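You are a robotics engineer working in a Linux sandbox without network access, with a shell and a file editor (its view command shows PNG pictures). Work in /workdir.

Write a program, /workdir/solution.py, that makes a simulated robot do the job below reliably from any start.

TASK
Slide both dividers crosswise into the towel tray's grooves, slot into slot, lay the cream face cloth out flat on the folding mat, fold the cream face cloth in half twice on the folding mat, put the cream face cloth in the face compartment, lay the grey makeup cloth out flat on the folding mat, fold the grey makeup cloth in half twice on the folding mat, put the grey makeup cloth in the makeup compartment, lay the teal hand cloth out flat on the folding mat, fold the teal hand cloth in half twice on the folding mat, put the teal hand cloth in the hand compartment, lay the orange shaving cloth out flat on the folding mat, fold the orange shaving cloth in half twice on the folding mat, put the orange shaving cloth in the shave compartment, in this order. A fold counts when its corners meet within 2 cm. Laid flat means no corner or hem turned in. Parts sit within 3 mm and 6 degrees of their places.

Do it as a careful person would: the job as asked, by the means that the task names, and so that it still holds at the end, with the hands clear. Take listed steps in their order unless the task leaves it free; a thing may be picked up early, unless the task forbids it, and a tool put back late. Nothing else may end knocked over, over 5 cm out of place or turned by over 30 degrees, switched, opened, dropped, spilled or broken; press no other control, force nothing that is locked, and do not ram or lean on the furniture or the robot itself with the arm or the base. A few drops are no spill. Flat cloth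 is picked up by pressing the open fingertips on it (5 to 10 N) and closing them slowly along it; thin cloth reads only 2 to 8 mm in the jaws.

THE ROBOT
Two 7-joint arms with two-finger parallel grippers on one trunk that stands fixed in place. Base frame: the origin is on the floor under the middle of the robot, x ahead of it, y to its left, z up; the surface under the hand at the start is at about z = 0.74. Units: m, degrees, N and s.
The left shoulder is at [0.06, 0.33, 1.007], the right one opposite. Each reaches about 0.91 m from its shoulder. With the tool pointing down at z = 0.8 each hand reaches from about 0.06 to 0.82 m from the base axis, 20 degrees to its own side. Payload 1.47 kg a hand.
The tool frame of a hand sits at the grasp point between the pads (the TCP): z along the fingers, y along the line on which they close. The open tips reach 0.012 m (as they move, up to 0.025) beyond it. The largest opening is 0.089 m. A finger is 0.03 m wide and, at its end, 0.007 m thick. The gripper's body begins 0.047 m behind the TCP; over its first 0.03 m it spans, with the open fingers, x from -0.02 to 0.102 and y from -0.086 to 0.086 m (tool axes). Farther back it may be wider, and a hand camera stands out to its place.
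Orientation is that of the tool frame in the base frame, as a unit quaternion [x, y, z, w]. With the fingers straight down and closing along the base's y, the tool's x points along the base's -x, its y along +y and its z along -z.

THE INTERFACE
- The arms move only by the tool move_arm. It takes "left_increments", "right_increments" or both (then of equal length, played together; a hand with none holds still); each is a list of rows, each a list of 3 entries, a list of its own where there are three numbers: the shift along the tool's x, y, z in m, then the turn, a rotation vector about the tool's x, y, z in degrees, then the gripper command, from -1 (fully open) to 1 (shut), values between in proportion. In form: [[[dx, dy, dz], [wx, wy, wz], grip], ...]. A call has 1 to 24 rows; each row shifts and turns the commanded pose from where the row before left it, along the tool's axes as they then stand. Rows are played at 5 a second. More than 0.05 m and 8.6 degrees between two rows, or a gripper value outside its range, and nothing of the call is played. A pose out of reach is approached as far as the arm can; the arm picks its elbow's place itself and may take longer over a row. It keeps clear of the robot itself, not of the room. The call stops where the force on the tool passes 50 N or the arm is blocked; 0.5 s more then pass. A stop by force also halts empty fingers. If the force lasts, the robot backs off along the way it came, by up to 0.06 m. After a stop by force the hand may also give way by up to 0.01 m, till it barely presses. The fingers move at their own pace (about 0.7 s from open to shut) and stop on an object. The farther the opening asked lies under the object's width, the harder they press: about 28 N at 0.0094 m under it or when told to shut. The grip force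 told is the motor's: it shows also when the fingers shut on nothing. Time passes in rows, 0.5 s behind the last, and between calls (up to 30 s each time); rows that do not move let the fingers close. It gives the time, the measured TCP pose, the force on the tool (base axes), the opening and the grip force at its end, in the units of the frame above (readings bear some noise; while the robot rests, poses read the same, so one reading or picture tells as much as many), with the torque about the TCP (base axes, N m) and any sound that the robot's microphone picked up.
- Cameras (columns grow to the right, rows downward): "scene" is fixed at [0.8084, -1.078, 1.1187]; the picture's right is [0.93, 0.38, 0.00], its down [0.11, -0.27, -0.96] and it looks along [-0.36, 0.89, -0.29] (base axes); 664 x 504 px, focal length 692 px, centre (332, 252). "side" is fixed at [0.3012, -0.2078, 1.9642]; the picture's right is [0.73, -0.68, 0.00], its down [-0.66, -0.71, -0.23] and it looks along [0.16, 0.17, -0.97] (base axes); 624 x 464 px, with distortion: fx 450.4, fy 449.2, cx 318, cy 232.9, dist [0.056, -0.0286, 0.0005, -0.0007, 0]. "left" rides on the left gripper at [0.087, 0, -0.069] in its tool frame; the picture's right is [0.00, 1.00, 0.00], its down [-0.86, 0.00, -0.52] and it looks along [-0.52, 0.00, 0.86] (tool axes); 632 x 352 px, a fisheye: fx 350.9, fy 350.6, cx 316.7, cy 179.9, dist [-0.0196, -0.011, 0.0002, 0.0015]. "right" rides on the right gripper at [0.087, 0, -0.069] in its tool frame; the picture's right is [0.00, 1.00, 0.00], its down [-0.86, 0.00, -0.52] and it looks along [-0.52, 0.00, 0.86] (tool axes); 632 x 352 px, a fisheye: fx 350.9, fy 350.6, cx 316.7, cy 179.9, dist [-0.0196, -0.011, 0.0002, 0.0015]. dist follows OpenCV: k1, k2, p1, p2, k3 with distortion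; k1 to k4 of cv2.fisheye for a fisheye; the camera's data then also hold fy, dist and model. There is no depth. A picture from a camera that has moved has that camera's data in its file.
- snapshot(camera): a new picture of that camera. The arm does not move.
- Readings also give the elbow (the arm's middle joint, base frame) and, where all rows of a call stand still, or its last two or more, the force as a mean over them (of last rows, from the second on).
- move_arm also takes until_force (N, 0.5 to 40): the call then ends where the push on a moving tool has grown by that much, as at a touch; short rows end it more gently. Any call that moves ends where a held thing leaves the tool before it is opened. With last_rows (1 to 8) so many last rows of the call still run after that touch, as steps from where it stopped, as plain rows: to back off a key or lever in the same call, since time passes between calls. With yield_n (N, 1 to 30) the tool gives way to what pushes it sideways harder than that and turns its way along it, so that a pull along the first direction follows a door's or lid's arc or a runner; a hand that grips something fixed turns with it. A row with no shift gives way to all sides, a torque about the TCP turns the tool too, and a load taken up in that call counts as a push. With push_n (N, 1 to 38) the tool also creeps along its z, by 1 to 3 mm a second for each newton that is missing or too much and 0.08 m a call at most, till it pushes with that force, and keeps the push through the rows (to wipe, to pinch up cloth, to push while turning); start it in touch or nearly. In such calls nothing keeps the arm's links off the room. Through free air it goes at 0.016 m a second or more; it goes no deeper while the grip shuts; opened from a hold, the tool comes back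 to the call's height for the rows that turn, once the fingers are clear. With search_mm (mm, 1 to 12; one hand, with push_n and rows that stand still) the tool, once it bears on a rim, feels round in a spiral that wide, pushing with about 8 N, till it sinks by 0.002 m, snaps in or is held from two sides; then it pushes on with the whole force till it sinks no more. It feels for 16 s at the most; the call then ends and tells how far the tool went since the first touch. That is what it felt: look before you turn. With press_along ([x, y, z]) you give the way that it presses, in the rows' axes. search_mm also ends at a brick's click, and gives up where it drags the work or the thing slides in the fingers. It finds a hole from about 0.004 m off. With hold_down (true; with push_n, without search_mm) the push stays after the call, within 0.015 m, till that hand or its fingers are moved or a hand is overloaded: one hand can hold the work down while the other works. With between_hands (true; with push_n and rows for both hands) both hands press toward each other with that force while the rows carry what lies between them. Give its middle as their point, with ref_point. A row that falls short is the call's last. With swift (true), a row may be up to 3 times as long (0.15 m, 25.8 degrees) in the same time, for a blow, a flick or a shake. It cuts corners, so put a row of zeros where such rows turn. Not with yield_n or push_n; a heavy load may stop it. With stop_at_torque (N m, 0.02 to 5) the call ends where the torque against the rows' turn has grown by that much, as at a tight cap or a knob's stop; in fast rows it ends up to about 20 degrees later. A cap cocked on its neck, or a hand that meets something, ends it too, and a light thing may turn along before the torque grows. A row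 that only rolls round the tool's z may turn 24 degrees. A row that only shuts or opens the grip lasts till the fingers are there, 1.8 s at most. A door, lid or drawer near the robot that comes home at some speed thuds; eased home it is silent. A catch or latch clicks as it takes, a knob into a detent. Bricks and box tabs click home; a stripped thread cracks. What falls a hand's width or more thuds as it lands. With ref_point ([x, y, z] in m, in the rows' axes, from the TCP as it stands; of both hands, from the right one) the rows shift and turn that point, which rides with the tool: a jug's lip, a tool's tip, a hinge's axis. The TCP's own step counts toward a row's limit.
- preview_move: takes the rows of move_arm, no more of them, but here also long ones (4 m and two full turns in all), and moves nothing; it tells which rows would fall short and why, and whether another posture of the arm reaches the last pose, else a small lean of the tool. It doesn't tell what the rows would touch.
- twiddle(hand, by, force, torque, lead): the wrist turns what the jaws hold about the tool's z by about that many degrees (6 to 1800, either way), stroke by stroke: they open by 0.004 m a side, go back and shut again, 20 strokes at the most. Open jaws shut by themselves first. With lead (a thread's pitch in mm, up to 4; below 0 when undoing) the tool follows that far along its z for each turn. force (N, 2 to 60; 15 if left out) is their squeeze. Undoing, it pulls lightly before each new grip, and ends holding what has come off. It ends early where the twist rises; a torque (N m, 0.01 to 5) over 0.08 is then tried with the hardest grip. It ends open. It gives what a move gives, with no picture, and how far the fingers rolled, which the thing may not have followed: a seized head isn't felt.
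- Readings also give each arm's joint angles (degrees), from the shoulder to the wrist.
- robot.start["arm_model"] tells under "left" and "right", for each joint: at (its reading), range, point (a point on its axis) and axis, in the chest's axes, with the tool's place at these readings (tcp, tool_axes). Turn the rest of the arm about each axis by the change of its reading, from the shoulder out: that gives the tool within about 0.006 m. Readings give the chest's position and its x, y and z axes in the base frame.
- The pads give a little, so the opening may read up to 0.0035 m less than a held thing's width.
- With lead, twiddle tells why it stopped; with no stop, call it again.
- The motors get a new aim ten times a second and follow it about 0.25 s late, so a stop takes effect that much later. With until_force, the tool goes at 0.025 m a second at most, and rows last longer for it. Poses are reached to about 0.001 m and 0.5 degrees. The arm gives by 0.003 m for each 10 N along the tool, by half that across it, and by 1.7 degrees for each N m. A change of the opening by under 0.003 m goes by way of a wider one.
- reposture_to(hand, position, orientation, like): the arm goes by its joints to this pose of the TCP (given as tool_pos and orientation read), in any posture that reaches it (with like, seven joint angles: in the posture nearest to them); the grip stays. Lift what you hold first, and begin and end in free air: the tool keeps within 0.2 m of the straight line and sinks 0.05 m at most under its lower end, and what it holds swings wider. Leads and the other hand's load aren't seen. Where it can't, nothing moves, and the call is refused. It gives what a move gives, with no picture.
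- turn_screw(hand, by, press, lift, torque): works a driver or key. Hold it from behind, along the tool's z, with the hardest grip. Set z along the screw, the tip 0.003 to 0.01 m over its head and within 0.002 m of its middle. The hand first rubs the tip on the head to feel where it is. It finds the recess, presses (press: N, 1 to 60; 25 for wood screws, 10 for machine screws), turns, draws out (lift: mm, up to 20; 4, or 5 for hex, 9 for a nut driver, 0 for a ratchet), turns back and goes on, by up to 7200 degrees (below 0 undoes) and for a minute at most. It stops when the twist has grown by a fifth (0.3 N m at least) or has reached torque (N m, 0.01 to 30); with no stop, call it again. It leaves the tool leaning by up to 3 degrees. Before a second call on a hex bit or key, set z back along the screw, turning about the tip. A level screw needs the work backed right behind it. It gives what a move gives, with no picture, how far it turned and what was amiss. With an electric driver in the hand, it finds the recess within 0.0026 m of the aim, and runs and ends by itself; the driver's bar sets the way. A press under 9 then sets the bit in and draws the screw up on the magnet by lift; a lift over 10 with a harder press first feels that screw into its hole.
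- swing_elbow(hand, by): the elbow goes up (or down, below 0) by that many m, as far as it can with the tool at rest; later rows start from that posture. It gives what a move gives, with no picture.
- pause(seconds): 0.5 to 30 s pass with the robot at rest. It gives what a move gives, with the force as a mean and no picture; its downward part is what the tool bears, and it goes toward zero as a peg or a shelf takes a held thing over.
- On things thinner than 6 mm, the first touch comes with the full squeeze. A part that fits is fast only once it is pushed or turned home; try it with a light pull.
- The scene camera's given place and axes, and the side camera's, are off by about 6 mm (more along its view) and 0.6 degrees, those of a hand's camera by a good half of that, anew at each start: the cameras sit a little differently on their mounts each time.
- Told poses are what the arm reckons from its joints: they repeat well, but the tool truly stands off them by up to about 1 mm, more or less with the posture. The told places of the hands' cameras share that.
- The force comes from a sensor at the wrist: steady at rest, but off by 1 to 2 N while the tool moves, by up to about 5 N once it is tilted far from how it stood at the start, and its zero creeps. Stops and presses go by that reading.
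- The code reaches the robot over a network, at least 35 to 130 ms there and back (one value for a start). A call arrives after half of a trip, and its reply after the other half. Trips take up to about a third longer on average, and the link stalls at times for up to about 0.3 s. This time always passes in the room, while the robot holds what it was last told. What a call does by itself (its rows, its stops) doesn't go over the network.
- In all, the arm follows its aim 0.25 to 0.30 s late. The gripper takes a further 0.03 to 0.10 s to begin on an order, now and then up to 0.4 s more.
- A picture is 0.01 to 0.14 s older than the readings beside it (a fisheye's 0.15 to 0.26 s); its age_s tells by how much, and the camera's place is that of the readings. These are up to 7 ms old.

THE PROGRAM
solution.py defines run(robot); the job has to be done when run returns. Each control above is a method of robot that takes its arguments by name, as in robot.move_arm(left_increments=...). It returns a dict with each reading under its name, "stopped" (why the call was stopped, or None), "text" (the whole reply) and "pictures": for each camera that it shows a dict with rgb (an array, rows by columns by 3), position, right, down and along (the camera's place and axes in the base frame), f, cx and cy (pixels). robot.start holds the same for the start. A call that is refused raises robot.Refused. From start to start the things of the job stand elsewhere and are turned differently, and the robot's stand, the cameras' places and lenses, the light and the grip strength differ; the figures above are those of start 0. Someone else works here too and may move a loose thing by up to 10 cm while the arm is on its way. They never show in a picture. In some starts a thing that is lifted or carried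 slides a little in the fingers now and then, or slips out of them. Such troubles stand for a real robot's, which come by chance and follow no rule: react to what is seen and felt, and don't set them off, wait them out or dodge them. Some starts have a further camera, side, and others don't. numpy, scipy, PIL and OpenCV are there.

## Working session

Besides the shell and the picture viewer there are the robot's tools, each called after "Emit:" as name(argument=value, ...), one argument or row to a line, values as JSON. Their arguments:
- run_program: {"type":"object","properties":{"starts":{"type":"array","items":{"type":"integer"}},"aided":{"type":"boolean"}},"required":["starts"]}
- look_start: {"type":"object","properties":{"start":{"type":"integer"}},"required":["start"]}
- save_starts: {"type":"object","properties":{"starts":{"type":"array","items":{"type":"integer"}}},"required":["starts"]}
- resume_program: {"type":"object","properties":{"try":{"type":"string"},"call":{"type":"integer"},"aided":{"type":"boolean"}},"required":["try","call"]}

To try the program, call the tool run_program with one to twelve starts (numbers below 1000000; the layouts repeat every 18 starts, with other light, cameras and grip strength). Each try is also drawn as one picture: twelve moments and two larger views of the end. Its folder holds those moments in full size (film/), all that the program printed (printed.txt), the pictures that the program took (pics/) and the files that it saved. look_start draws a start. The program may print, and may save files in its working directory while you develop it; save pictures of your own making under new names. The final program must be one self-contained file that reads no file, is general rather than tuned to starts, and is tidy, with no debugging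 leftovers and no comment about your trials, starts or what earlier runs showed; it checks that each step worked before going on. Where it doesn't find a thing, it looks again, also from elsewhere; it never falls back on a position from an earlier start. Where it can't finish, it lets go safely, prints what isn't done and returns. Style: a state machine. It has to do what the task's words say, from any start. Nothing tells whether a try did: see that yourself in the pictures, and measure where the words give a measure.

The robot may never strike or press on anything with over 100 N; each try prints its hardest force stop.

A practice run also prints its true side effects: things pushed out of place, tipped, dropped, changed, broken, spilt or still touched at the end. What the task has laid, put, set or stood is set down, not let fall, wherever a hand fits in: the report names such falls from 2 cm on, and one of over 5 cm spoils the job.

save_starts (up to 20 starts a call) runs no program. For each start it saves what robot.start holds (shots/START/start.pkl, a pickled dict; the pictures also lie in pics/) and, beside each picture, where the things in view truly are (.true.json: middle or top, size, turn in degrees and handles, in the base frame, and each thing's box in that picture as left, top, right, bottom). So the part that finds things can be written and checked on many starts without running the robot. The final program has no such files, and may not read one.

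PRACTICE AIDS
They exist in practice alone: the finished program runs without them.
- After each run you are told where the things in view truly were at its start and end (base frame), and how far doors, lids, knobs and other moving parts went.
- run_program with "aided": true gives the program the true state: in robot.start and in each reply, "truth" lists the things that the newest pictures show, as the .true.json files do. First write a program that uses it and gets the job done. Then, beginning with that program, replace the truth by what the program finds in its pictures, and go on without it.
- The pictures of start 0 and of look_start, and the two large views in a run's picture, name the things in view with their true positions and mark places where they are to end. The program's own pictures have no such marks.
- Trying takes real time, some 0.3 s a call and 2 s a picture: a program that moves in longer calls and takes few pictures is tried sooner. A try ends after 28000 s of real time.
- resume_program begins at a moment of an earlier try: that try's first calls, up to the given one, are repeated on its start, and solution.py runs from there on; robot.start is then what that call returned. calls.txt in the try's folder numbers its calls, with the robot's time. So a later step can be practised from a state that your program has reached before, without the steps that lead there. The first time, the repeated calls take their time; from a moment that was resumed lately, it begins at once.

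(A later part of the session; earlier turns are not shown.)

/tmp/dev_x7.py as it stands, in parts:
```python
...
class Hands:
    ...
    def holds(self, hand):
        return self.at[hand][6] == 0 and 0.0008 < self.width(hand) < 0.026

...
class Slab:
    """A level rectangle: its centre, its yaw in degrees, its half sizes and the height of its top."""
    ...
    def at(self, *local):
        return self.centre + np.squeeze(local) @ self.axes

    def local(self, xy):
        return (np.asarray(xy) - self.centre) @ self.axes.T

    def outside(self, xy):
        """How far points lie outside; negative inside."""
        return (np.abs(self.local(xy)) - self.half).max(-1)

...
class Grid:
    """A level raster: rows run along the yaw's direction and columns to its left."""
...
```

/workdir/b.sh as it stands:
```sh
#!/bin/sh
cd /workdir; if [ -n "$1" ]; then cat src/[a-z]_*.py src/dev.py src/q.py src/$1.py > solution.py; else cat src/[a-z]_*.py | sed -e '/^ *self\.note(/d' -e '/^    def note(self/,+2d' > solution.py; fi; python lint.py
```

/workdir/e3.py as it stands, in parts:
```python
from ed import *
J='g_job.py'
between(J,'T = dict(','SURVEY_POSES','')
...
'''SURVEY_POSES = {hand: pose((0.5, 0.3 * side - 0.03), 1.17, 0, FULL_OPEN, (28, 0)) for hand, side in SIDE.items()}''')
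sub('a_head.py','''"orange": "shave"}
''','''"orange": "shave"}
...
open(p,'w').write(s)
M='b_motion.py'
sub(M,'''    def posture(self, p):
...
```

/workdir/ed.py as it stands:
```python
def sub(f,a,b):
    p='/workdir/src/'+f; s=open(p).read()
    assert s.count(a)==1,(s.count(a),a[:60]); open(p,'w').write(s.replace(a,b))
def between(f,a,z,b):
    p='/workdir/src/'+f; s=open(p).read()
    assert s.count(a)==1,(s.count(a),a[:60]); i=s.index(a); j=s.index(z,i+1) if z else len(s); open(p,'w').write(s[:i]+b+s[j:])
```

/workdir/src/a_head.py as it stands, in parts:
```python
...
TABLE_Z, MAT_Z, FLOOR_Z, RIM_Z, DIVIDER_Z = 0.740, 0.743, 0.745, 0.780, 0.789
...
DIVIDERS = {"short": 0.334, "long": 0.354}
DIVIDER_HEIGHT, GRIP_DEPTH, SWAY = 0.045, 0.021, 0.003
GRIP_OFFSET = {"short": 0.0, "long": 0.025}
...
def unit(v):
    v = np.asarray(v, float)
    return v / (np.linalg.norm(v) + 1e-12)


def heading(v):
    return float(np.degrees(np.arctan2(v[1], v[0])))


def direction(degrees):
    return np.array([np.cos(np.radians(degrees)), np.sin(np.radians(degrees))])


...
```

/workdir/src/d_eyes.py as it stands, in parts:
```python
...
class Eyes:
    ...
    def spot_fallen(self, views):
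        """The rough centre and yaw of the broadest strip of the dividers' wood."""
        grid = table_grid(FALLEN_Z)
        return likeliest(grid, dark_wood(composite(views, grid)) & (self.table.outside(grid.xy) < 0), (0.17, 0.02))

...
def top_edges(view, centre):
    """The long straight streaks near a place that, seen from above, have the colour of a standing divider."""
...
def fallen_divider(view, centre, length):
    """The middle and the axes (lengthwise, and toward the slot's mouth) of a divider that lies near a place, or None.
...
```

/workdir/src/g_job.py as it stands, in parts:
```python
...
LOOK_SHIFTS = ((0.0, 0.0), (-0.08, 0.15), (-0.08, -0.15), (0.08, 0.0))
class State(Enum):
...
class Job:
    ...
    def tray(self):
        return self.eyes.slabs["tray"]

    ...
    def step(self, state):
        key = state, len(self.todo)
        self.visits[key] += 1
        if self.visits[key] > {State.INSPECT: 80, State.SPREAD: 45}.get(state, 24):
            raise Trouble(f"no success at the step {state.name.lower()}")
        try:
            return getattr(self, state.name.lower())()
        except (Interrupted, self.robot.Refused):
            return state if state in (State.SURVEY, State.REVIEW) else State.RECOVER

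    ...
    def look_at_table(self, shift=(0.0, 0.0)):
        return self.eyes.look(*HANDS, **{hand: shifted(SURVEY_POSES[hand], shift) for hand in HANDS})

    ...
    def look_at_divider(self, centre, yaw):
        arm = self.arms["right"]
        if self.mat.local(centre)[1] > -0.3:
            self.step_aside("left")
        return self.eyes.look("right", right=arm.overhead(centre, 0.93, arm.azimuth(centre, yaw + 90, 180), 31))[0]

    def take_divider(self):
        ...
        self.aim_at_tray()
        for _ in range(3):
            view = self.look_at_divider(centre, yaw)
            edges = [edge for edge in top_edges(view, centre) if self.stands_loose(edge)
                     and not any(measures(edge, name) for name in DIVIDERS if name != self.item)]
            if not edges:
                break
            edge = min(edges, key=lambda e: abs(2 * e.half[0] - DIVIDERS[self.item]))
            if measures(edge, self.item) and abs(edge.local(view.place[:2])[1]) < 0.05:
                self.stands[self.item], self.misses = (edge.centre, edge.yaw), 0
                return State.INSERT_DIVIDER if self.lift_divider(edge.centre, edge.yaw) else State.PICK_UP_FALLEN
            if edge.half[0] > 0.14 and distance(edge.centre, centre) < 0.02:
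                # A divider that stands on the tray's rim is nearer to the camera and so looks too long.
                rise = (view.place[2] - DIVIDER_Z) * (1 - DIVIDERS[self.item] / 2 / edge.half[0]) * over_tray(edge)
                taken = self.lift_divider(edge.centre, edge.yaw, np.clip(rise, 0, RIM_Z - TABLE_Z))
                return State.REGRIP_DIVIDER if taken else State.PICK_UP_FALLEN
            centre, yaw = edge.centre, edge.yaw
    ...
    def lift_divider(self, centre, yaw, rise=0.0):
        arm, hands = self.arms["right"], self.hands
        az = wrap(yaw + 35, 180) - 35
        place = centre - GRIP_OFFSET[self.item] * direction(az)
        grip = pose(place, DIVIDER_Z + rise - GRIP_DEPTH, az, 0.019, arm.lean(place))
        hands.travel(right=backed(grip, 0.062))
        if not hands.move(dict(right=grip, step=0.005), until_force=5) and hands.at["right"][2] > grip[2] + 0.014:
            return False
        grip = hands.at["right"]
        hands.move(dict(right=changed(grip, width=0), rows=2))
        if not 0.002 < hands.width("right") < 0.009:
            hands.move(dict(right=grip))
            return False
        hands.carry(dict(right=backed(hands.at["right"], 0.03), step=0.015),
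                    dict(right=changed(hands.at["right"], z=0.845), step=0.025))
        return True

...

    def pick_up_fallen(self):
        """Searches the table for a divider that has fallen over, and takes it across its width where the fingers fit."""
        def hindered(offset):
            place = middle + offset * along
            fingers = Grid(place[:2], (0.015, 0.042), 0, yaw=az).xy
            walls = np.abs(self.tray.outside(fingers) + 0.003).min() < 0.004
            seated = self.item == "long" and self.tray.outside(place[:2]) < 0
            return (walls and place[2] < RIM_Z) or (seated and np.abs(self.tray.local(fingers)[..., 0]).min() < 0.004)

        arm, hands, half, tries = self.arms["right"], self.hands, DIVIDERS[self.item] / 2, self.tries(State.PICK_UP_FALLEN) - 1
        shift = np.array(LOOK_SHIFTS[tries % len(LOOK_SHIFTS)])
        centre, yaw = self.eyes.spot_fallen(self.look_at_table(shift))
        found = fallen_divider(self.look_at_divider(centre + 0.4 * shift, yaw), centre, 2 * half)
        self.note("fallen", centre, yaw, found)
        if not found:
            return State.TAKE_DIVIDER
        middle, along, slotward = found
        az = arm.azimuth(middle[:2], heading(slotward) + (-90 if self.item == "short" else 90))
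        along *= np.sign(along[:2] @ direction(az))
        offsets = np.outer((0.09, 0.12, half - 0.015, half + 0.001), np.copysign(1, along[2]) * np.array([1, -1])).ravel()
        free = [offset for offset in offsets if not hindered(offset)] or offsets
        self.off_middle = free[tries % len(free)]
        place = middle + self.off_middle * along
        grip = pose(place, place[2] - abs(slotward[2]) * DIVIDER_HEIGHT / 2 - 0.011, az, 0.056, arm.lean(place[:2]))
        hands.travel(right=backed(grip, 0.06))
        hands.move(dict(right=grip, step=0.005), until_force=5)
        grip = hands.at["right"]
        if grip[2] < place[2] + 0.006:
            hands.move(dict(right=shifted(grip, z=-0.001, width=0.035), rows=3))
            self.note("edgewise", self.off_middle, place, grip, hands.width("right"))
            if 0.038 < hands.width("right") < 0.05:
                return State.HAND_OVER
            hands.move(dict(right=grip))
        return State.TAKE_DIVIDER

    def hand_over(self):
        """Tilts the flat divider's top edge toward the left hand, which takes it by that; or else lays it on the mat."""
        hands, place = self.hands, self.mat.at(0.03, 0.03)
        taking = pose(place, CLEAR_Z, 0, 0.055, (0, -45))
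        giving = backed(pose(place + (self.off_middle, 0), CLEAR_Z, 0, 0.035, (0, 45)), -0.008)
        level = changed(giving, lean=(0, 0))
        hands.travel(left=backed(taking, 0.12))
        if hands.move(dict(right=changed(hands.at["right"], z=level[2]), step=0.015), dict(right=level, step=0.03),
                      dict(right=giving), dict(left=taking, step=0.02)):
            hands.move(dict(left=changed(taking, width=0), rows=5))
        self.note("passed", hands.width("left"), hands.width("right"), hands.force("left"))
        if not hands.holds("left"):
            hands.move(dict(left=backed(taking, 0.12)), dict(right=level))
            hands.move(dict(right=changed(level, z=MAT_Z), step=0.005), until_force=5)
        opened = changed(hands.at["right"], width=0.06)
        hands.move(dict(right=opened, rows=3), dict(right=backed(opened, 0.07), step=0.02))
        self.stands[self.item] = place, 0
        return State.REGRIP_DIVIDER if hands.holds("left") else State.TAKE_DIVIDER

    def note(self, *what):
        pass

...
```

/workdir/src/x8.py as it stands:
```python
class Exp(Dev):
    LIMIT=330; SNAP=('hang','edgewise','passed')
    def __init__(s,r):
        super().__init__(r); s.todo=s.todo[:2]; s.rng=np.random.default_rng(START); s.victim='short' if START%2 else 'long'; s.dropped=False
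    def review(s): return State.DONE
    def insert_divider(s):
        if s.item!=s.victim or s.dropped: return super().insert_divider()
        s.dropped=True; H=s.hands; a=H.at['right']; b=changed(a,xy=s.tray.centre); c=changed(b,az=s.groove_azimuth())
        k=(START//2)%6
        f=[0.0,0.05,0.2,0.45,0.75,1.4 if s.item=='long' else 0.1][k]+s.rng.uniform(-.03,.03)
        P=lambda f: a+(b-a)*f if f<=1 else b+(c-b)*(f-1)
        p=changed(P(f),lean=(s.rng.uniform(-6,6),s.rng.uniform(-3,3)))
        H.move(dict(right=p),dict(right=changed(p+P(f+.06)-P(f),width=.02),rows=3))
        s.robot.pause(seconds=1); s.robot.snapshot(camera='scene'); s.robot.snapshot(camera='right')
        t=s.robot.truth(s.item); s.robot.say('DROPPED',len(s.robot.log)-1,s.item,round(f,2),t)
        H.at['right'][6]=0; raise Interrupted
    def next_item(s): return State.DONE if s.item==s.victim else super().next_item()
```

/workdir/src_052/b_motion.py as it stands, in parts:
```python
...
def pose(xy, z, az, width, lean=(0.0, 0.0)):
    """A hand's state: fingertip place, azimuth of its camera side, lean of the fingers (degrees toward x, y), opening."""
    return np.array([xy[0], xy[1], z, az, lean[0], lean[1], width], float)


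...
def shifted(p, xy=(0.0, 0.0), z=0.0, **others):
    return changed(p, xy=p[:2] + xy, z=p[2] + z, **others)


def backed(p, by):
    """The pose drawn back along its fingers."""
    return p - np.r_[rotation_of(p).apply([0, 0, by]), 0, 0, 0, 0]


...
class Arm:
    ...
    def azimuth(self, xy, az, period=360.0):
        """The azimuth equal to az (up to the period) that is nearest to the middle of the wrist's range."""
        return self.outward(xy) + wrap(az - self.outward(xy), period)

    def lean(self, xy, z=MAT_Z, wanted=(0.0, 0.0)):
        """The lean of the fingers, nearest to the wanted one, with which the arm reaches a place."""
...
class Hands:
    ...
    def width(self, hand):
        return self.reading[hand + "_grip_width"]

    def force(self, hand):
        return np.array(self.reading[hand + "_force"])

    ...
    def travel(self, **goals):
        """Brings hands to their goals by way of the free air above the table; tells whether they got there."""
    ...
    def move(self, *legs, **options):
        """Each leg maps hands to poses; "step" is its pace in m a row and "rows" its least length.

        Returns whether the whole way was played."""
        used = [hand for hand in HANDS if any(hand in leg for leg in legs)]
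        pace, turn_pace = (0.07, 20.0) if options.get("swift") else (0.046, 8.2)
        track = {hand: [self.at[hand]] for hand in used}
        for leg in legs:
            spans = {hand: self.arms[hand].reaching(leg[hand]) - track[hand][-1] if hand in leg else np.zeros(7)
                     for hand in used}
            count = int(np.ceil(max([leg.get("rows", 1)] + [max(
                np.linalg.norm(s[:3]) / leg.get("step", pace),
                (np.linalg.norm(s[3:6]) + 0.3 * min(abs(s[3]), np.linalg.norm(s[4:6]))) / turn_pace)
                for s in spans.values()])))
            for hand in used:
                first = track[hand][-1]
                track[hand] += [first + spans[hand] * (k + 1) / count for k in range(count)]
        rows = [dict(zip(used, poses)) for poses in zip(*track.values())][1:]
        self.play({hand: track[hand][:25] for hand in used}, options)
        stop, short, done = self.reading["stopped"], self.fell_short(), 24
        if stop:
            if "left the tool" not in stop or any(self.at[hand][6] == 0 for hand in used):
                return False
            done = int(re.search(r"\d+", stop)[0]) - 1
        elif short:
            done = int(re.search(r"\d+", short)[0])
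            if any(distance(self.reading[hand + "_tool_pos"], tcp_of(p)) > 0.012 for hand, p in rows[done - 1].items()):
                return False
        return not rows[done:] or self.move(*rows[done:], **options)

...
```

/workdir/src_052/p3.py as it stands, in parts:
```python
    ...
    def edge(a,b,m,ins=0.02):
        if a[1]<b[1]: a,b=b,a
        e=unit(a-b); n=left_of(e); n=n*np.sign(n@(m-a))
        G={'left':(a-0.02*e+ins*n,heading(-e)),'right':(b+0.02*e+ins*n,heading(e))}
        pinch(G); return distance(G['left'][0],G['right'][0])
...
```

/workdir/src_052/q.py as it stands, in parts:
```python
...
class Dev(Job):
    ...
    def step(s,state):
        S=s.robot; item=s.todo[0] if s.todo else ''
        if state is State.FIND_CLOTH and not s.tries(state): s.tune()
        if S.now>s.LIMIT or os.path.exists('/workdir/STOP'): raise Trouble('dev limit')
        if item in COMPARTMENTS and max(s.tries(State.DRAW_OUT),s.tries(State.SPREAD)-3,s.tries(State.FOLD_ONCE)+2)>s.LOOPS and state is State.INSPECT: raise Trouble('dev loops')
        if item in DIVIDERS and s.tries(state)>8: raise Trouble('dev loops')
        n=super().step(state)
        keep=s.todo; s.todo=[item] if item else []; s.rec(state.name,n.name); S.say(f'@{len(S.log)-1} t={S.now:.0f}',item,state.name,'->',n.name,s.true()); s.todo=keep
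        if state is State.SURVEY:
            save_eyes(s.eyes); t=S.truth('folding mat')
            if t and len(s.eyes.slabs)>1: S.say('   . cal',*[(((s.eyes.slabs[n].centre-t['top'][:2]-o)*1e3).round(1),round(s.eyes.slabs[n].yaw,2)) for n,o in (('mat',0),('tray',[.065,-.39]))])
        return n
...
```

```bash
cd /workdir && python -c "print(0.055+(-0.055)*5/5)" && python - <<'E'
from ed import *
sub('b_motion.py','first + spans[hand] * (k + 1) / count for k','first + spans[hand] * ((k + 1) / count) for k')
between('g_job.py','    def pick_up_fallen(self):','    def hand_over(self):','''    def pick_up_fallen(self):
        """Searches the table for a divider that has fallen over and takes it across its width.

        If it leans on something, or the fingers don't fit beside it, it is first drawn to where there is more room."""
        def room(place):
            fingers = Grid(place[:2], (0.015, 0.042), 0, yaw=az).xy
            gaps = [np.abs(self.tray.outside(fingers) + 0.003)] + [edge.outside(fingers) for edge in standing]
            return np.min(gaps) - 0.004

        arm, hands, length = self.arms["right"], self.hands, DIVIDERS[self.item]
        tries = self.tries(State.PICK_UP_FALLEN) - 1
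        shift = np.array(LOOK_SHIFTS[tries % len(LOOK_SHIFTS)])
        centre, yaw = self.eyes.spot_fallen(self.look_at_table(shift))
        view = self.look_at_divider(centre + 0.4 * shift, yaw)
        found = fallen_divider(view, centre, length)
        self.note("fallen", centre, yaw, found)
        if not found:
            return State.TAKE_DIVIDER
        middle, along, slotward = found
        az = arm.azimuth(middle[:2], heading(slotward) + (-90 if self.item == "short" else 90))
        along *= np.sign(along[:2] @ direction(az))
        standing = [edge for edge in top_edges(view, centre) if edge.half[0] > 0.17] if self.item == "short" else [
            Slab(self.tray.centre, self.tray.yaw, (0, DIVIDERS["short"] / 2), DIVIDER_Z)]
        offsets = np.outer((0.09, 0.12, length / 2 - 0.015), (1, -1)).ravel() * np.copysign(1, along[2])
        free = [offset for offset in offsets if room(middle + offset * along) > 0]
        if not free or abs(slotward[2]) > 0.5:
            way = 0.025 * slotward if self.tray.outside(middle[:2]) < 0 else 0.07 * along
            self.draw_divider(middle, az, max((way, -way), key=lambda w: max(room(middle + w + o * along) for o in offsets)))
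            return State.PICK_UP_FALLEN
        self.off_middle = free[tries % len(free)]
        place = middle + self.off_middle * along
        grip = pose(place, place[2] - abs(slotward[2]) * DIVIDER_HEIGHT / 2 - 0.011, az, 0.056, arm.lean(place[:2]))
        hands.travel(right=backed(grip, 0.06))
        hands.move(dict(right=grip, step=0.005), until_force=5)
        grip = hands.at["right"]
        if grip[2] < place[2] + 0.006:
            hands.move(dict(right=shifted(grip, z=-0.001, width=EDGE_GRIP), rows=3))
            self.note("edgewise", self.off_middle, place, grip, hands.width("right"))
            if EDGE_GRIP + 0.003 < hands.width("right") < DIVIDER_HEIGHT + 0.003:
                return State.HAND_OVER
            hands.move(dict(right=grip))
        return State.TAKE_DIVIDER

    def draw_divider(self, middle, az, way):
        """Presses the shut fingertips on a fallen divider and draws it along, but not toward the table's edge."""
        if self.eyes.table.outside((middle + way)[:2]) > -0.1:
            way = np.linalg.norm(way) * unit(self.eyes.table.centre - middle[:2])
        hands, touch = self.hands, pose(middle, middle[2] - 0.01, az, 0, self.arms["right"].lean(middle[:2]))
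        hands.travel(right=backed(touch, 0.05))
        hands.move(dict(right=touch, step=0.004), until_force=4)
        hands.move(dict(right=shifted(hands.at["right"], way[:2]), step=0.006), push_n=5)
        self.note("drawn", way, hands.force("right"))

''')
sub('g_job.py','CLEAR_Z, 0, 0.035, (0, 45))','CLEAR_Z, 0, EDGE_GRIP, (0, 45))')
sub('a_head.py','DIVIDER_HEIGHT, GRIP_DEPTH, SWAY = 0.045, 0.021, 0.003','DIVIDER_HEIGHT, GRIP_DEPTH, EDGE_GRIP, SWAY = 0.045, 0.021, 0.033, 0.003')
E
./b.sh x8
```

```text
-6.938893903907228e-18
built ok 1847 lines
```

Emit:
run_program(
  starts=[3217,3219,3220,3221,3224,3226,3227],
  aided=true,
)

```text
start 3217: the program ran to its end; ended at 301 s after 171 calls; force stops 0; side effects: none; picture: runs/058_start3217/film.png
truly, at the start (base frame, m): short tray divider middle [0.695, -0.37, 0.766], turned -90.0 degrees; long tray divider middle [0.735, -0.37, 0.766], turned -90.0 degrees; cream face cloth middle [0.366, 0.338, 0.759], its own corners [[0.294, 0.284, 0.743], [0.393, 0.267, 0.744], [0.458, 0.285, 0.743], [0.33, 0.457, 0.748]], 37% lying open; folding mat top [0.415, 0.05, 0.743], turned -90.0 degrees; face compartment top [0.389, -0.255, 0.745], turned -90.0 degrees; grey makeup cloth middle [0.714, 0.391, 0.76], its own corners [[0.777, 0.313, 0.743], [0.752, 0.406, 0.742], [0.741, 0.488, 0.745], [0.603, 0.328, 0.748]], 36% lying open; makeup compartment top [0.389, -0.426, 0.745], turned -90.0 degrees; teal hand cloth middle [0.672, 0.163, 0.758], its own corners [[0.676, 0.252, 0.749], [0.727, 0.16, 0.743], [0.54, 0.115, 0.746], [0.752, 0.082, 0.745]], 37% lying open; hand compartment top [0.57, -0.255, 0.745], turned -90.0 degrees; orange shaving cloth middle [0.646, -0.061, 0.759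], its own corners [[0.585, 0.019, 0.743], [0.601, -0.076, 0.743], [0.6, -0.151, 0.745], [0.772, -0.018, 0.749]], 39% lying open; shave compartment top [0.57, -0.426, 0.745], turned -90.0 degrees; bamboo towel tray middle [0.48, -0.34, 0.76], turned -90.0 degrees
truly, at the end (base frame, m): short tray divider middle [0.47, -0.347, 0.767], turned 88.0 degrees; long tray divider middle [0.735, -0.37, 0.766], turned -90.0 degrees; cream face cloth middle [0.366, 0.338, 0.759], its own corners [[0.294, 0.284, 0.743], [0.393, 0.267, 0.744], [0.458, 0.285, 0.743], [0.33, 0.457, 0.748]], 37% lying open; folding mat top [0.415, 0.05, 0.743], turned -90.0 degrees; face compartment top [0.381, -0.258, 0.745], turned -92.0 degrees; grey makeup cloth middle [0.714, 0.391, 0.76], its own corners [[0.777, 0.313, 0.743], [0.752, 0.406, 0.742], [0.741, 0.488, 0.745], [0.603, 0.328, 0.748]], 36% lying open; makeup compartment top [0.377, -0.429, 0.745], turned -92.0 degrees; teal hand cloth middle [0.672, 0.163, 0.758], its own corners [[0.676, 0.252, 0.749], [0.727, 0.16, 0.743], [0.54, 0.115, 0.746], [0.752, 0.082, 0.745]], 37% lying open; hand compartment top [0.562, -0.263, 0.745], turned -92.0 degrees; orange shaving cloth middle [0.646, -0.061, 0.759], its own corners [[0.585, 0.019, 0.743], [0.601, -0.076, 0.743], [0.6, -0.151, 0.745], [0.772, -0.018, 0.749]], 39% lying open; shave compartment top [0.557, -0.434, 0.745], turned -92.0 degrees; bamboo towel tray middle [0.469, -0.346, 0.76], turned -92.0 degrees
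wall 407 began 09:59:07

start 3219: the program ran to its end; ended at 170 s after 138 calls; force stops 0; side effects: none; picture: runs/058_start3219/film.png
truly, at the start (base frame, m): short tray divider middle [0.745, -0.32, 0.766], turned -90.0 degrees; long tray divider middle [0.785, -0.32, 0.766], turned -90.0 degrees; cream face cloth middle [0.45, 0.422, 0.761], its own corners [[0.38, 0.353, 0.743], [0.474, 0.387, 0.743], [0.547, 0.409, 0.745], [0.382, 0.534, 0.746]], 35% lying open; folding mat top [0.465, 0.1, 0.743], turned -90.0 degrees; face compartment top [0.439, -0.205, 0.745], turned -90.0 degrees; grey makeup cloth middle [0.732, 0.439, 0.758], its own corners [[0.759, 0.317, 0.744], [0.778, 0.452, 0.743], [0.775, 0.53, 0.746], [0.61, 0.4, 0.749]], 41% lying open; makeup compartment top [0.439, -0.376, 0.745], turned -90.0 degrees; teal hand cloth middle [0.722, 0.213, 0.758], its own corners [[0.726, 0.302, 0.749], [0.777, 0.21, 0.743], [0.59, 0.165, 0.746], [0.802, 0.132, 0.745]], 37% lying open; hand compartment top [0.62, -0.205, 0.745], turned -90.0 degrees; orange shaving cloth middle [0.696, -0.01, 0.759], its own corners [[0.635, 0.069, 0.743], [0.651, -0.026, 0.743], [0.65, -0.101, 0.745], [0.822, 0.032, 0.749]], 39% lying open; shave compartment top [0.62, -0.376, 0.745], turned -90.0 degrees
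truly, at the end (base frame, m): short tray divider middle [0.722, -0.32, 0.762], turned -90.0 degrees; long tray divider middle [0.785, -0.32, 0.766], turned -90.0 degrees; cream face cloth middle [0.45, 0.422, 0.761], its own corners [[0.38, 0.353, 0.743], [0.474, 0.387, 0.743], [0.547, 0.409, 0.745], [0.382, 0.534, 0.746]], 35% lying open; folding mat top [0.465, 0.1, 0.743], turned -90.0 degrees; face compartment top [0.439, -0.204, 0.745], turned -90.0 degrees; grey makeup cloth middle [0.732, 0.439, 0.758], its own corners [[0.759, 0.317, 0.744], [0.778, 0.452, 0.743], [0.775, 0.53, 0.746], [0.61, 0.4, 0.749]], 41% lying open; makeup compartment top [0.439, -0.375, 0.745], turned -90.0 degrees; teal hand cloth middle [0.722, 0.213, 0.758], its own corners [[0.726, 0.302, 0.749], [0.777, 0.21, 0.743], [0.59, 0.165, 0.746], [0.802, 0.132, 0.745]], 37% lying open; hand compartment top [0.62, -0.205, 0.745], turned -90.0 degrees; orange shaving cloth middle [0.696, -0.01, 0.759], its own corners [[0.635, 0.069, 0.743], [0.651, -0.026, 0.743], [0.65, -0.101, 0.745], [0.822, 0.032, 0.749]], 39% lying open; shave compartment top [0.62, -0.376, 0.745], turned -90.0 degrees; bamboo towel tray middle [0.53, -0.29, 0.76], turned -90.0 degrees
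Not done: the short divider, the long divider - dev loops
wall 248 began 09:59:09

start 3220: the program ran to its end; ended at 299 s after 168 calls; force stops 0; side effects: none; picture: runs/058_start3220/film.png
truly, at the start (base frame, m): short tray divider middle [0.695, -0.32, 0.766], turned -90.0 degrees; long tray divider middle [0.735, -0.32, 0.766], turned -90.0 degrees; cream face cloth middle [0.401, 0.401, 0.76], its own corners [[0.329, 0.329, 0.743], [0.423, 0.364, 0.743], [0.499, 0.387, 0.745], [0.328, 0.507, 0.749]], 35% lying open; folding mat top [0.415, 0.1, 0.743], turned -90.0 degrees; face compartment top [0.389, -0.205, 0.745], turned -90.0 degrees; grey makeup cloth middle [0.689, 0.469, 0.76], its own corners [[0.749, 0.384, 0.764], [0.731, 0.485, 0.743], [0.717, 0.567, 0.746], [0.582, 0.405, 0.749]], 35% lying open; makeup compartment top [0.389, -0.376, 0.745], turned -90.0 degrees; teal hand cloth middle [0.698, 0.219, 0.758], its own corners [[0.704, 0.313, 0.757], [0.749, 0.213, 0.743], [0.559, 0.175, 0.747], [0.776, 0.14, 0.743]], 37% lying open; hand compartment top [0.57, -0.205, 0.745], turned -90.0 degrees; orange shaving cloth middle [0.646, -0.011, 0.759], its own corners [[0.585, 0.069, 0.743], [0.601, -0.026, 0.743], [0.6, -0.101, 0.745], [0.772, 0.032, 0.749]], 39% lying open; shave compartment top [0.57, -0.376, 0.745], turned -90.0 degrees; bamboo towel tray middle [0.48, -0.29, 0.76], turned -90.0 degrees
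truly, at the end (base frame, m): short tray divider middle [0.477, -0.298, 0.767], turned -91.0 degrees; long tray divider middle [0.477, -0.297, 0.767], turned 179.0 degrees; cream face cloth middle [0.401, 0.401, 0.76], its own corners [[0.329, 0.329, 0.743], [0.423, 0.364, 0.743], [0.499, 0.387, 0.745], [0.328, 0.507, 0.749]], 35% lying open; folding mat top [0.415, 0.1, 0.743], turned -90.0 degrees; face compartment top [0.387, -0.211, 0.745], turned -91.0 degrees; grey makeup cloth middle [0.689, 0.469, 0.76], its own corners [[0.749, 0.384, 0.764], [0.731, 0.485, 0.743], [0.717, 0.567, 0.746], [0.582, 0.405, 0.749]], 35% lying open; makeup compartment top [0.385, -0.382, 0.745], turned -91.0 degrees; teal hand cloth middle [0.698, 0.219, 0.758], its own corners [[0.704, 0.313, 0.757], [0.749, 0.213, 0.743], [0.559, 0.175, 0.747], [0.776, 0.14, 0.743]], 37% lying open; hand compartment top [0.568, -0.214, 0.745], turned -91.0 degrees; orange shaving cloth middle [0.646, -0.011, 0.759], its own corners [[0.585, 0.069, 0.743], [0.601, -0.026, 0.743], [0.6, -0.101, 0.745], [0.772, 0.032, 0.749]], 39% lying open; shave compartment top [0.566, -0.385, 0.745], turned -91.0 degrees; bamboo towel tray middle [0.477, -0.298, 0.76], turned -91.0 degrees
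wall 428 began 09:59:08

start 3221: the program ran to its end; ended at 161 s after 90 calls; force stops 0; side effects: none; picture: runs/058_start3221/film.png
truly, at the start (base frame, m): short tray divider middle [0.645, -0.27, 0.766], turned -90.0 degrees; long tray divider middle [0.685, -0.27, 0.766], turned -90.0 degrees; cream face cloth middle [0.328, 0.457, 0.759], its own corners [[0.256, 0.397, 0.743], [0.353, 0.396, 0.744], [0.414, 0.408, 0.743], [0.281, 0.578, 0.748]], 38% lying open; folding mat top [0.365, 0.15, 0.743], turned -90.0 degrees; face compartment top [0.34, -0.155, 0.745], turned -90.0 degrees; grey makeup cloth middle [0.654, 0.494, 0.759], its own corners [[0.708, 0.42, 0.743], [0.692, 0.505, 0.743], [0.701, 0.58, 0.744], [0.535, 0.443, 0.748]], 37% lying open; makeup compartment top [0.34, -0.325, 0.745], turned -90.0 degrees; teal hand cloth middle [0.624, 0.282, 0.758], its own corners [[0.635, 0.38, 0.751], [0.672, 0.273, 0.743], [0.487, 0.241, 0.746], [0.71, 0.195, 0.746]], 41% lying open; hand compartment top [0.521, -0.155, 0.745], turned -90.0 degrees; orange shaving cloth middle [0.596, 0.047, 0.76], its own corners [[0.536, 0.106, 0.744], [0.554, 0.032, 0.743], [0.553, -0.046, 0.746], [0.723, 0.087, 0.748]], 37% lying open; shave compartment top [0.521, -0.325, 0.745], turned -90.0 degrees; bamboo towel tray middle [0.43, -0.24, 0.76], turned -90.0 degrees
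truly, at the end (base frame, m): short tray divider middle [0.428, -0.244, 0.767], turned 90.0 degrees; long tray divider middle [0.685, -0.27, 0.766], turned -90.0 degrees; cream face cloth middle [0.328, 0.457, 0.759], its own corners [[0.256, 0.397, 0.743], [0.353, 0.396, 0.744], [0.414, 0.408, 0.743], [0.281, 0.578, 0.748]], 38% lying open; folding mat top [0.365, 0.15, 0.743], turned -90.0 degrees; face compartment top [0.337, -0.158, 0.745], turned -90.0 degrees; grey makeup cloth middle [0.654, 0.494, 0.759], its own corners [[0.708, 0.42, 0.743], [0.692, 0.505, 0.743], [0.701, 0.58, 0.744], [0.535, 0.443, 0.748]], 37% lying open; makeup compartment top [0.337, -0.329, 0.745], turned -90.0 degrees; teal hand cloth middle [0.624, 0.282, 0.758], its own corners [[0.635, 0.38, 0.751], [0.672, 0.273, 0.743], [0.487, 0.241, 0.746], [0.71, 0.195, 0.746]], 41% lying open; hand compartment top [0.518, -0.159, 0.745], turned -90.0 degrees; orange shaving cloth middle [0.596, 0.047, 0.76], its own corners [[0.536, 0.106, 0.744], [0.554, 0.032, 0.743], [0.553, -0.046, 0.746], [0.723, 0.087, 0.748]], 37% lying open; shave compartment top [0.518, -0.33, 0.745], turned -90.0 degrees; bamboo towel tray middle [0.427, -0.244, 0.76], turned -90.0 degrees
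wall 257 began 09:59:08

start 3224: the program ran to its end; ended at 330 s after 198 calls; force stops 0; side effects: none; picture: runs/058_start3224/film.png
truly, at the start (base frame, m): short tray divider middle [0.695, -0.37, 0.766], turned -90.0 degrees; long tray divider middle [0.735, -0.37, 0.766], turned -90.0 degrees; cream face cloth middle [0.392, 0.36, 0.76], its own corners [[0.319, 0.306, 0.743], [0.413, 0.287, 0.744], [0.477, 0.304, 0.743], [0.361, 0.485, 0.749]], 37% lying open; folding mat top [0.415, 0.05, 0.743], turned -90.0 degrees; face compartment top [0.389, -0.255, 0.745], turned -90.0 degrees; grey makeup cloth middle [0.704, 0.432, 0.759], its own corners [[0.776, 0.376, 0.743], [0.737, 0.461, 0.743], [0.7, 0.536, 0.745], [0.609, 0.341, 0.749]], 38% lying open; makeup compartment top [0.389, -0.426, 0.745], turned -90.0 degrees; teal hand cloth middle [0.688, 0.158, 0.76], its own corners [[0.692, 0.243, 0.765], [0.751, 0.165, 0.743], [0.553, 0.125, 0.748], [0.762, 0.065, 0.746]], 38% lying open; hand compartment top [0.57, -0.255, 0.745], turned -90.0 degrees; orange shaving cloth middle [0.646, -0.061, 0.759], its own corners [[0.585, 0.019, 0.743], [0.601, -0.076, 0.743], [0.6, -0.151, 0.745], [0.772, -0.018, 0.749]], 39% lying open; shave compartment top [0.57, -0.426, 0.745], turned -90.0 degrees; bamboo towel tray middle [0.48, -0.34, 0.76], turned -90.0 degrees
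truly, at the end (base frame, m): short tray divider middle [0.444, 0.081, 0.81], turned 90.0 degrees; long tray divider middle [0.444, 0.07, 0.765], turned -90.0 degrees; cream face cloth middle [0.392, 0.36, 0.76], its own corners [[0.319, 0.306, 0.743], [0.413, 0.287, 0.744], [0.477, 0.304, 0.743], [0.361, 0.485, 0.749]], 37% lying open; folding mat top [0.415, 0.05, 0.743], turned -90.0 degrees; face compartment top [0.382, -0.255, 0.745], turned -91.0 degrees; grey makeup cloth middle [0.704, 0.432, 0.759], its own corners [[0.776, 0.376, 0.743], [0.737, 0.461, 0.743], [0.7, 0.536, 0.745], [0.609, 0.341, 0.749]], 38% lying open; makeup compartment top [0.378, -0.426, 0.745], turned -91.0 degrees; teal hand cloth middle [0.688, 0.158, 0.76], its own corners [[0.692, 0.243, 0.765], [0.751, 0.165, 0.743], [0.553, 0.125, 0.748], [0.762, 0.065, 0.746]], 38% lying open; hand compartment top [0.563, -0.259, 0.745], turned -91.0 degrees; orange shaving cloth middle [0.646, -0.061, 0.759], its own corners [[0.585, 0.019, 0.743], [0.601, -0.076, 0.743], [0.6, -0.151, 0.745], [0.772, -0.018, 0.749]], 39% lying open; shave compartment top [0.559, -0.429, 0.745], turned -91.0 degrees
Not done: the short divider, the long divider - dev loops
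wall 422 began 09:59:47

start 3226: the program ran to its end; ended at 221 s after 123 calls; force stops 0; side effects: none; picture: runs/058_start3226/film.png
truly, at the start (base frame, m): short tray divider middle [0.645, -0.42, 0.766], turned -90.0 degrees; long tray divider middle [0.685, -0.42, 0.766], turned -90.0 degrees; cream face cloth middle [0.323, 0.295, 0.76], its own corners [[0.255, 0.229, 0.743], [0.34, 0.251, 0.743], [0.408, 0.245, 0.746], [0.283, 0.416, 0.748]], 37% lying open; folding mat top [0.365, 0.0, 0.743], turned -90.0 degrees; face compartment top [0.339, -0.305, 0.745], turned -90.0 degrees; grey makeup cloth middle [0.625, 0.327, 0.76], its own corners [[0.678, 0.252, 0.743], [0.662, 0.342, 0.743], [0.661, 0.418, 0.743], [0.51, 0.281, 0.748]], 36% lying open; makeup compartment top [0.339, -0.476, 0.745], turned -90.0 degrees; teal hand cloth middle [0.622, 0.113, 0.758], its own corners [[0.626, 0.202, 0.749], [0.677, 0.11, 0.743], [0.49, 0.065, 0.746], [0.702, 0.032, 0.745]], 37% lying open; hand compartment top [0.52, -0.305, 0.745], turned -90.0 degrees; orange shaving cloth middle [0.596, -0.111, 0.759], its own corners [[0.535, -0.031, 0.743], [0.551, -0.126, 0.743], [0.55, -0.201, 0.745], [0.722, -0.068, 0.749]], 39% lying open; shave compartment top [0.52, -0.476, 0.745], turned -90.0 degrees; bamboo towel tray middle [0.43, -0.39, 0.76], turned -90.0 degrees
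truly, at the end (base frame, m): short tray divider middle [0.432, -0.397, 0.767], turned -90.0 degrees; long tray divider middle [0.432, -0.396, 0.767], turned 180.0 degrees; cream face cloth middle [0.323, 0.295, 0.76], its own corners [[0.255, 0.229, 0.743], [0.34, 0.251, 0.743], [0.408, 0.245, 0.746], [0.283, 0.416, 0.748]], 37% lying open; folding mat top [0.365, 0.0, 0.743], turned -90.0 degrees; face compartment top [0.342, -0.311, 0.745], turned -90.0 degrees; grey makeup cloth middle [0.625, 0.327, 0.76], its own corners [[0.678, 0.252, 0.743], [0.662, 0.342, 0.743], [0.661, 0.418, 0.743], [0.51, 0.281, 0.748]], 36% lying open; makeup compartment top [0.342, -0.482, 0.745], turned -90.0 degrees; teal hand cloth middle [0.622, 0.113, 0.758], its own corners [[0.626, 0.202, 0.749], [0.677, 0.11, 0.743], [0.49, 0.065, 0.746], [0.702, 0.032, 0.745]], 37% lying open; hand compartment top [0.523, -0.311, 0.745], turned -90.0 degrees; orange shaving cloth middle [0.596, -0.111, 0.759], its own corners [[0.535, -0.031, 0.743], [0.551, -0.126, 0.743], [0.55, -0.201, 0.745], [0.722, -0.068, 0.749]], 39% lying open; shave compartment top [0.523, -0.482, 0.745], turned -90.0 degrees; bamboo towel tray middle [0.432, -0.397, 0.76], turned -90.0 degrees
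wall 296 began 09:59:09

start 3227: the program ran to its end; ended at 262 s after 177 calls; force stops 0; side effects: none; picture: runs/058_start3227/film.png
truly, at the start (base frame, m): short tray divider middle [0.695, -0.37, 0.766], turned -90.0 degrees; long tray divider middle [0.735, -0.37, 0.766], turned -90.0 degrees; cream face cloth middle [0.388, 0.357, 0.761], its own corners [[0.304, 0.298, 0.748], [0.405, 0.318, 0.743], [0.485, 0.331, 0.745], [0.327, 0.467, 0.749]], 35% lying open; folding mat top [0.415, 0.05, 0.743], turned -90.0 degrees; face compartment top [0.389, -0.255, 0.745], turned -90.0 degrees; grey makeup cloth middle [0.701, 0.392, 0.759], its own corners [[0.749, 0.306, 0.744], [0.752, 0.401, 0.743], [0.768, 0.47, 0.744], [0.569, 0.381, 0.748]], 39% lying open; makeup compartment top [0.389, -0.426, 0.745], turned -90.0 degrees; teal hand cloth middle [0.672, 0.163, 0.758], its own corners [[0.676, 0.252, 0.749], [0.727, 0.16, 0.743], [0.54, 0.115, 0.746], [0.752, 0.082, 0.745]], 37% lying open; hand compartment top [0.57, -0.255, 0.745], turned -90.0 degrees; orange shaving cloth middle [0.646, -0.061, 0.759], its own corners [[0.585, 0.019, 0.743], [0.601, -0.076, 0.743], [0.6, -0.151, 0.745], [0.772, -0.018, 0.749]], 39% lying open; shave compartment top [0.57, -0.426, 0.745], turned -90.0 degrees; bamboo towel tray middle [0.48, -0.34, 0.76], turned -90.0 degrees
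truly, at the end (base frame, m): short tray divider middle [0.632, -0.368, 0.773], turned -78.0 degrees; long tray divider middle [0.735, -0.37, 0.766], turned -90.0 degrees; cream face cloth middle [0.388, 0.357, 0.761], its own corners [[0.304, 0.298, 0.748], [0.405, 0.318, 0.743], [0.485, 0.331, 0.745], [0.327, 0.467, 0.749]], 35% lying open; folding mat top [0.415, 0.05, 0.743], turned -90.0 degrees; face compartment top [0.389, -0.255, 0.745], turned -90.0 degrees; grey makeup cloth middle [0.701, 0.392, 0.759], its own corners [[0.749, 0.306, 0.744], [0.752, 0.401, 0.743], [0.768, 0.47, 0.744], [0.569, 0.381, 0.748]], 39% lying open; makeup compartment top [0.389, -0.426, 0.745], turned -90.0 degrees; teal hand cloth middle [0.672, 0.163, 0.758], its own corners [[0.676, 0.252, 0.749], [0.727, 0.16, 0.743], [0.541, 0.129, 0.749], [0.752, 0.082, 0.745]], 37% lying open; hand compartment top [0.57, -0.255, 0.745], turned -90.0 degrees; orange shaving cloth middle [0.646, -0.061, 0.759], its own corners [[0.585, 0.019, 0.743], [0.601, -0.076, 0.743], [0.6, -0.151, 0.745], [0.772, -0.018, 0.749]], 39% lying open; shave compartment top [0.57, -0.426, 0.745], turned -90.0 degrees; bamboo towel tray middle [0.48, -0.34, 0.76], turned -90.0 degrees
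Not done: the short divider, the long divider - dev loops
wall 369 began 09:59:09
```

```bash
cd /workdir && cp final_052.py solution.py; for n in 3224 3227; do echo == $n; grep -E "^@|left the tool|edgewise|drawn|dip" runs/058_start$n/trace.txt | sed -e 's/  */ /g' -e 's/trayyaw.*//' -e 's/_DIVIDER//g' -e 's/^\(#[0-9]*\).*left the tool.*/\1 SLIP/' -e 's/ t=[0-9]*//' -e 's/|.*//' -e 's/PICK_UP_//g' -e 's/short //'| cut -c1-90 | head -$((n==3224?27:17)); done; sed -n '/DROPPED/,$p' runs/058_start3219/trace.txt | grep -m2 -A1 until_force | cut -c1-150
```

```text
== 3224
@17 SURVEY -> TAKE [215.5 -29.5 -1.5] yaw-90.0 tilt0 
@26 TAKE -> INSERT [204.5 -31.5 3.5] yaw-90.0 tilt32 
#27 SLIP
@27 INSERT -> RECOVER [201.5 -31.5 0.5] yaw-90.0 tilt45 
@27 RECOVER -> TAKE [201.5 -31.5 0.5] yaw-90.0 tilt45 
@35 TAKE -> FALLEN [201.5 -31.5 0.5] yaw-90.0 tilt45 
 . drawn [-0.0004 -0.07 -0.0001] [3. 0. 4.2] 
@43 FALLEN -> FALLEN [201.5 -85.5 0.5] yaw-90.0 tilt48 
@48 FALLEN -> TAKE [203.5 -86.5 -0.5] yaw-87.0 tilt49 
@59 TAKE -> INSERT [203.5 -86.5 -0.5] yaw-87.0 tilt49 
 . dip True [-0.36 0. -0.1 ] 
@62 INSERT -> REGRIP [203.5 -86.5 -0.5] yaw-87.0 tilt49 
@67 REGRIP -> TAKE [203.5 -86.5 -0.5] yaw-87.0 tilt49 
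@73 TAKE -> FALLEN [203.5 -86.5 -0.5] yaw-87.0 tilt49 
 . drawn [ 0.0043 -0.0697 -0.0044] [1.6 1.5 2.3] 
@84 FALLEN -> FALLEN [ 203.5 -109.5 -2.5] yaw-91.0 tilt54 
 . drawn [-0.0008 -0.0699 -0.0032] [0.5 0.7 0.7] 
@92 FALLEN -> FALLEN [ 203.5 -119.5 -6.5] yaw-91.0 tilt69 
 . edgewise -0.12 [ 0.6743 -0.5783 0.7547] [ 0.6755 -0.579 0.7401 90.4862 0.1621 0.0007 0.
@101 FALLEN -> HAND_OVER [ 203.5 -120.5 -5.5] yaw-91.0 tilt67 
#103 SLIP
@110 HAND_OVER -> TAKE [ 206.5 -121.5 -13.5] yaw-90.0 tilt90 
@118 TAKE -> FALLEN [ 206.5 -121.5 -13.5] yaw-90.0 tilt90 
 . edgewise -0.152 [ 0.6782 -0.6112 0.746 ] [ 0.6797 -0.6118 0.7404 90. 0.2431 0.081 0.056
@127 FALLEN -> HAND_OVER [ 206.5 -120.5 -13.5] yaw-90.0 tilt90 
@133 HAND_OVER -> REGRIP [-29.5 420.5 80.5] yaw180.0 tilt45 
@138 REGRIP -> TAKE [-31.5 422.5 42.5] yaw90.0 tilt0 
== 3227
@17 SURVEY -> TAKE [215.5 -29.5 -1.5] yaw-90.0 tilt0 
@26 TAKE -> INSERT [215.5 -29.5 75.5] yaw-89.0 tilt0 
@30 INSERT -> RECOVER [176.5 -25.5 14.5] yaw-85.0 tilt90 
@30 RECOVER -> REGRIP [176.5 -25.5 14.5] yaw-85.0 tilt90 
@35 REGRIP -> TAKE [176.5 -25.5 14.5] yaw-85.0 tilt90 
@44 TAKE -> FALLEN [176.5 -25.5 14.5] yaw-85.0 tilt90 
 . drawn [-0.0249 -0.0023 0.0004] [-0.2 0.1 -0.1] 
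@52 FALLEN -> FALLEN [155.5 -27.5 7.5] yaw-78.0 tilt114 
@57 FALLEN -> TAKE [155.5 -27.5 7.5] yaw-78.0 tilt114 
@63 TAKE -> FALLEN [155.5 -27.5 7.5] yaw-78.0 tilt114 
 . edgewise 0.12 [ 0.613 -0.2514 0.7717] [ 0.613 -0.2514 0.7552 103.1624 0. 0. 0.056 ] 0.0
@75 FALLEN -> HAND_OVER [159.5 -25.5 8.5] yaw-77.0 tilt116 
#77 SLIP
@84 HAND_OVER -> TAKE [152.5 -26.5 5.5] yaw-75.0 tilt108 
@92 TAKE -> FALLEN [152.5 -26.5 5.5] yaw-75.0 tilt108 
@97 FALLEN -> TAKE [152.5 -26.5 5.5] yaw-75.0 tilt108 
@106 TAKE -> FALLEN [152.5 -26.5 5.5] yaw-75.0 tilt108 
#34 move t=54.9 w=5 r=13 until_force=8 R[0.4952,0.1291,0.7721] F[0.0,0.1,-0.1] w0.0 g23.4  
#35 move t=57.5 w=4 r=9 R[0.4945,0.1291,0.8355] F[-0.3,-0.2,-0.1] w0.0192 g0.2  
```

```bash
cd /workdir && sed -n '/DROPPED/,$p' runs/058_start3219/trace.txt | grep -m1 -A1 until_force=5 | cut -c1-130; python - <<'E'
from ed import *
sub('g_job.py','abs(edge.local(view.place[:2])[1]) < 0.05','np.abs(edge.local(view.place[:2])).max() < 0.05')
sub('g_job.py','''            gaps = [np.abs(self.tray.outside(fingers) + 0.003)] + [edge.outside(fingers) for edge in standing]
            return np.min(gaps) - 0.004
''','''            to_walls = np.abs(self.tray.outside(fingers) + 0.003) + 0.005 * (place[2] > RIM_Z)
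            return np.min([to_walls] + [edge.outside(fingers) for edge in standing]) - 0.004
''')
sub('g_job.py','''        if not found:
            return State.TAKE_DIVIDER
''','''        if not found:
            return State.PICK_UP_FALLEN if (tries + 1) % len(LOOK_SHIFTS) else State.TAKE_DIVIDER
''')
sub('g_job.py','''            way = 0.025 * slotward if self.tray.outside(middle[:2]) < 0 else 0.07 * along
            self.draw_divider(middle, az, max((way, -way), key=lambda w: max(room(middle + w + o * along) for o in offsets)))
''','''            walled_in = self.tray.outside(middle[:2]) < 0 and middle[2] < FLOOR_Z + 0.012
            way = 0.025 * slotward if walled_in else 0.07 * along
            way = max(way, -way, key=lambda w: max(room(middle + w + offset * along) for offset in offsets))
            self.draw_divider(middle, az, way)
''')
sub('g_job.py','''            hands.move(dict(right=grip))
        return State.TAKE_DIVIDER
''','''            hands.move(dict(right=grip))
        return State.PICK_UP_FALLEN
''')
sub('g_job.py','''        self.stands[self.item] = place, 0
        return State.REGRIP_DIVIDER if hands.holds("left") else State.TAKE_DIVIDER''','''        return State.REGRIP_DIVIDER if hands.holds("left") else State.PICK_UP_FALLEN''')
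sub('g_job.py','State.SPREAD: 45}','State.SPREAD: 45, State.PICK_UP_FALLEN: 60}')
sub('g_job.py','> grip[2] + 0.014:','> grip[2] + 0.016:')
sub('q.py',"s.tries(state)>8:","s.tries(state)>16:")
E
sed -i 's/LIMIT=330/LIMIT=380/' src/x8.py; ./b.sh x8
```

```text
built ok 1848 lines
```

```bash
cd /workdir && python - <<'E'
from ed import *
sub('g_job.py','> grip[2] + 0.016:','> grip[2] + 0.014:')
E
./b.sh x8
```

```text
built ok 1848 lines
```

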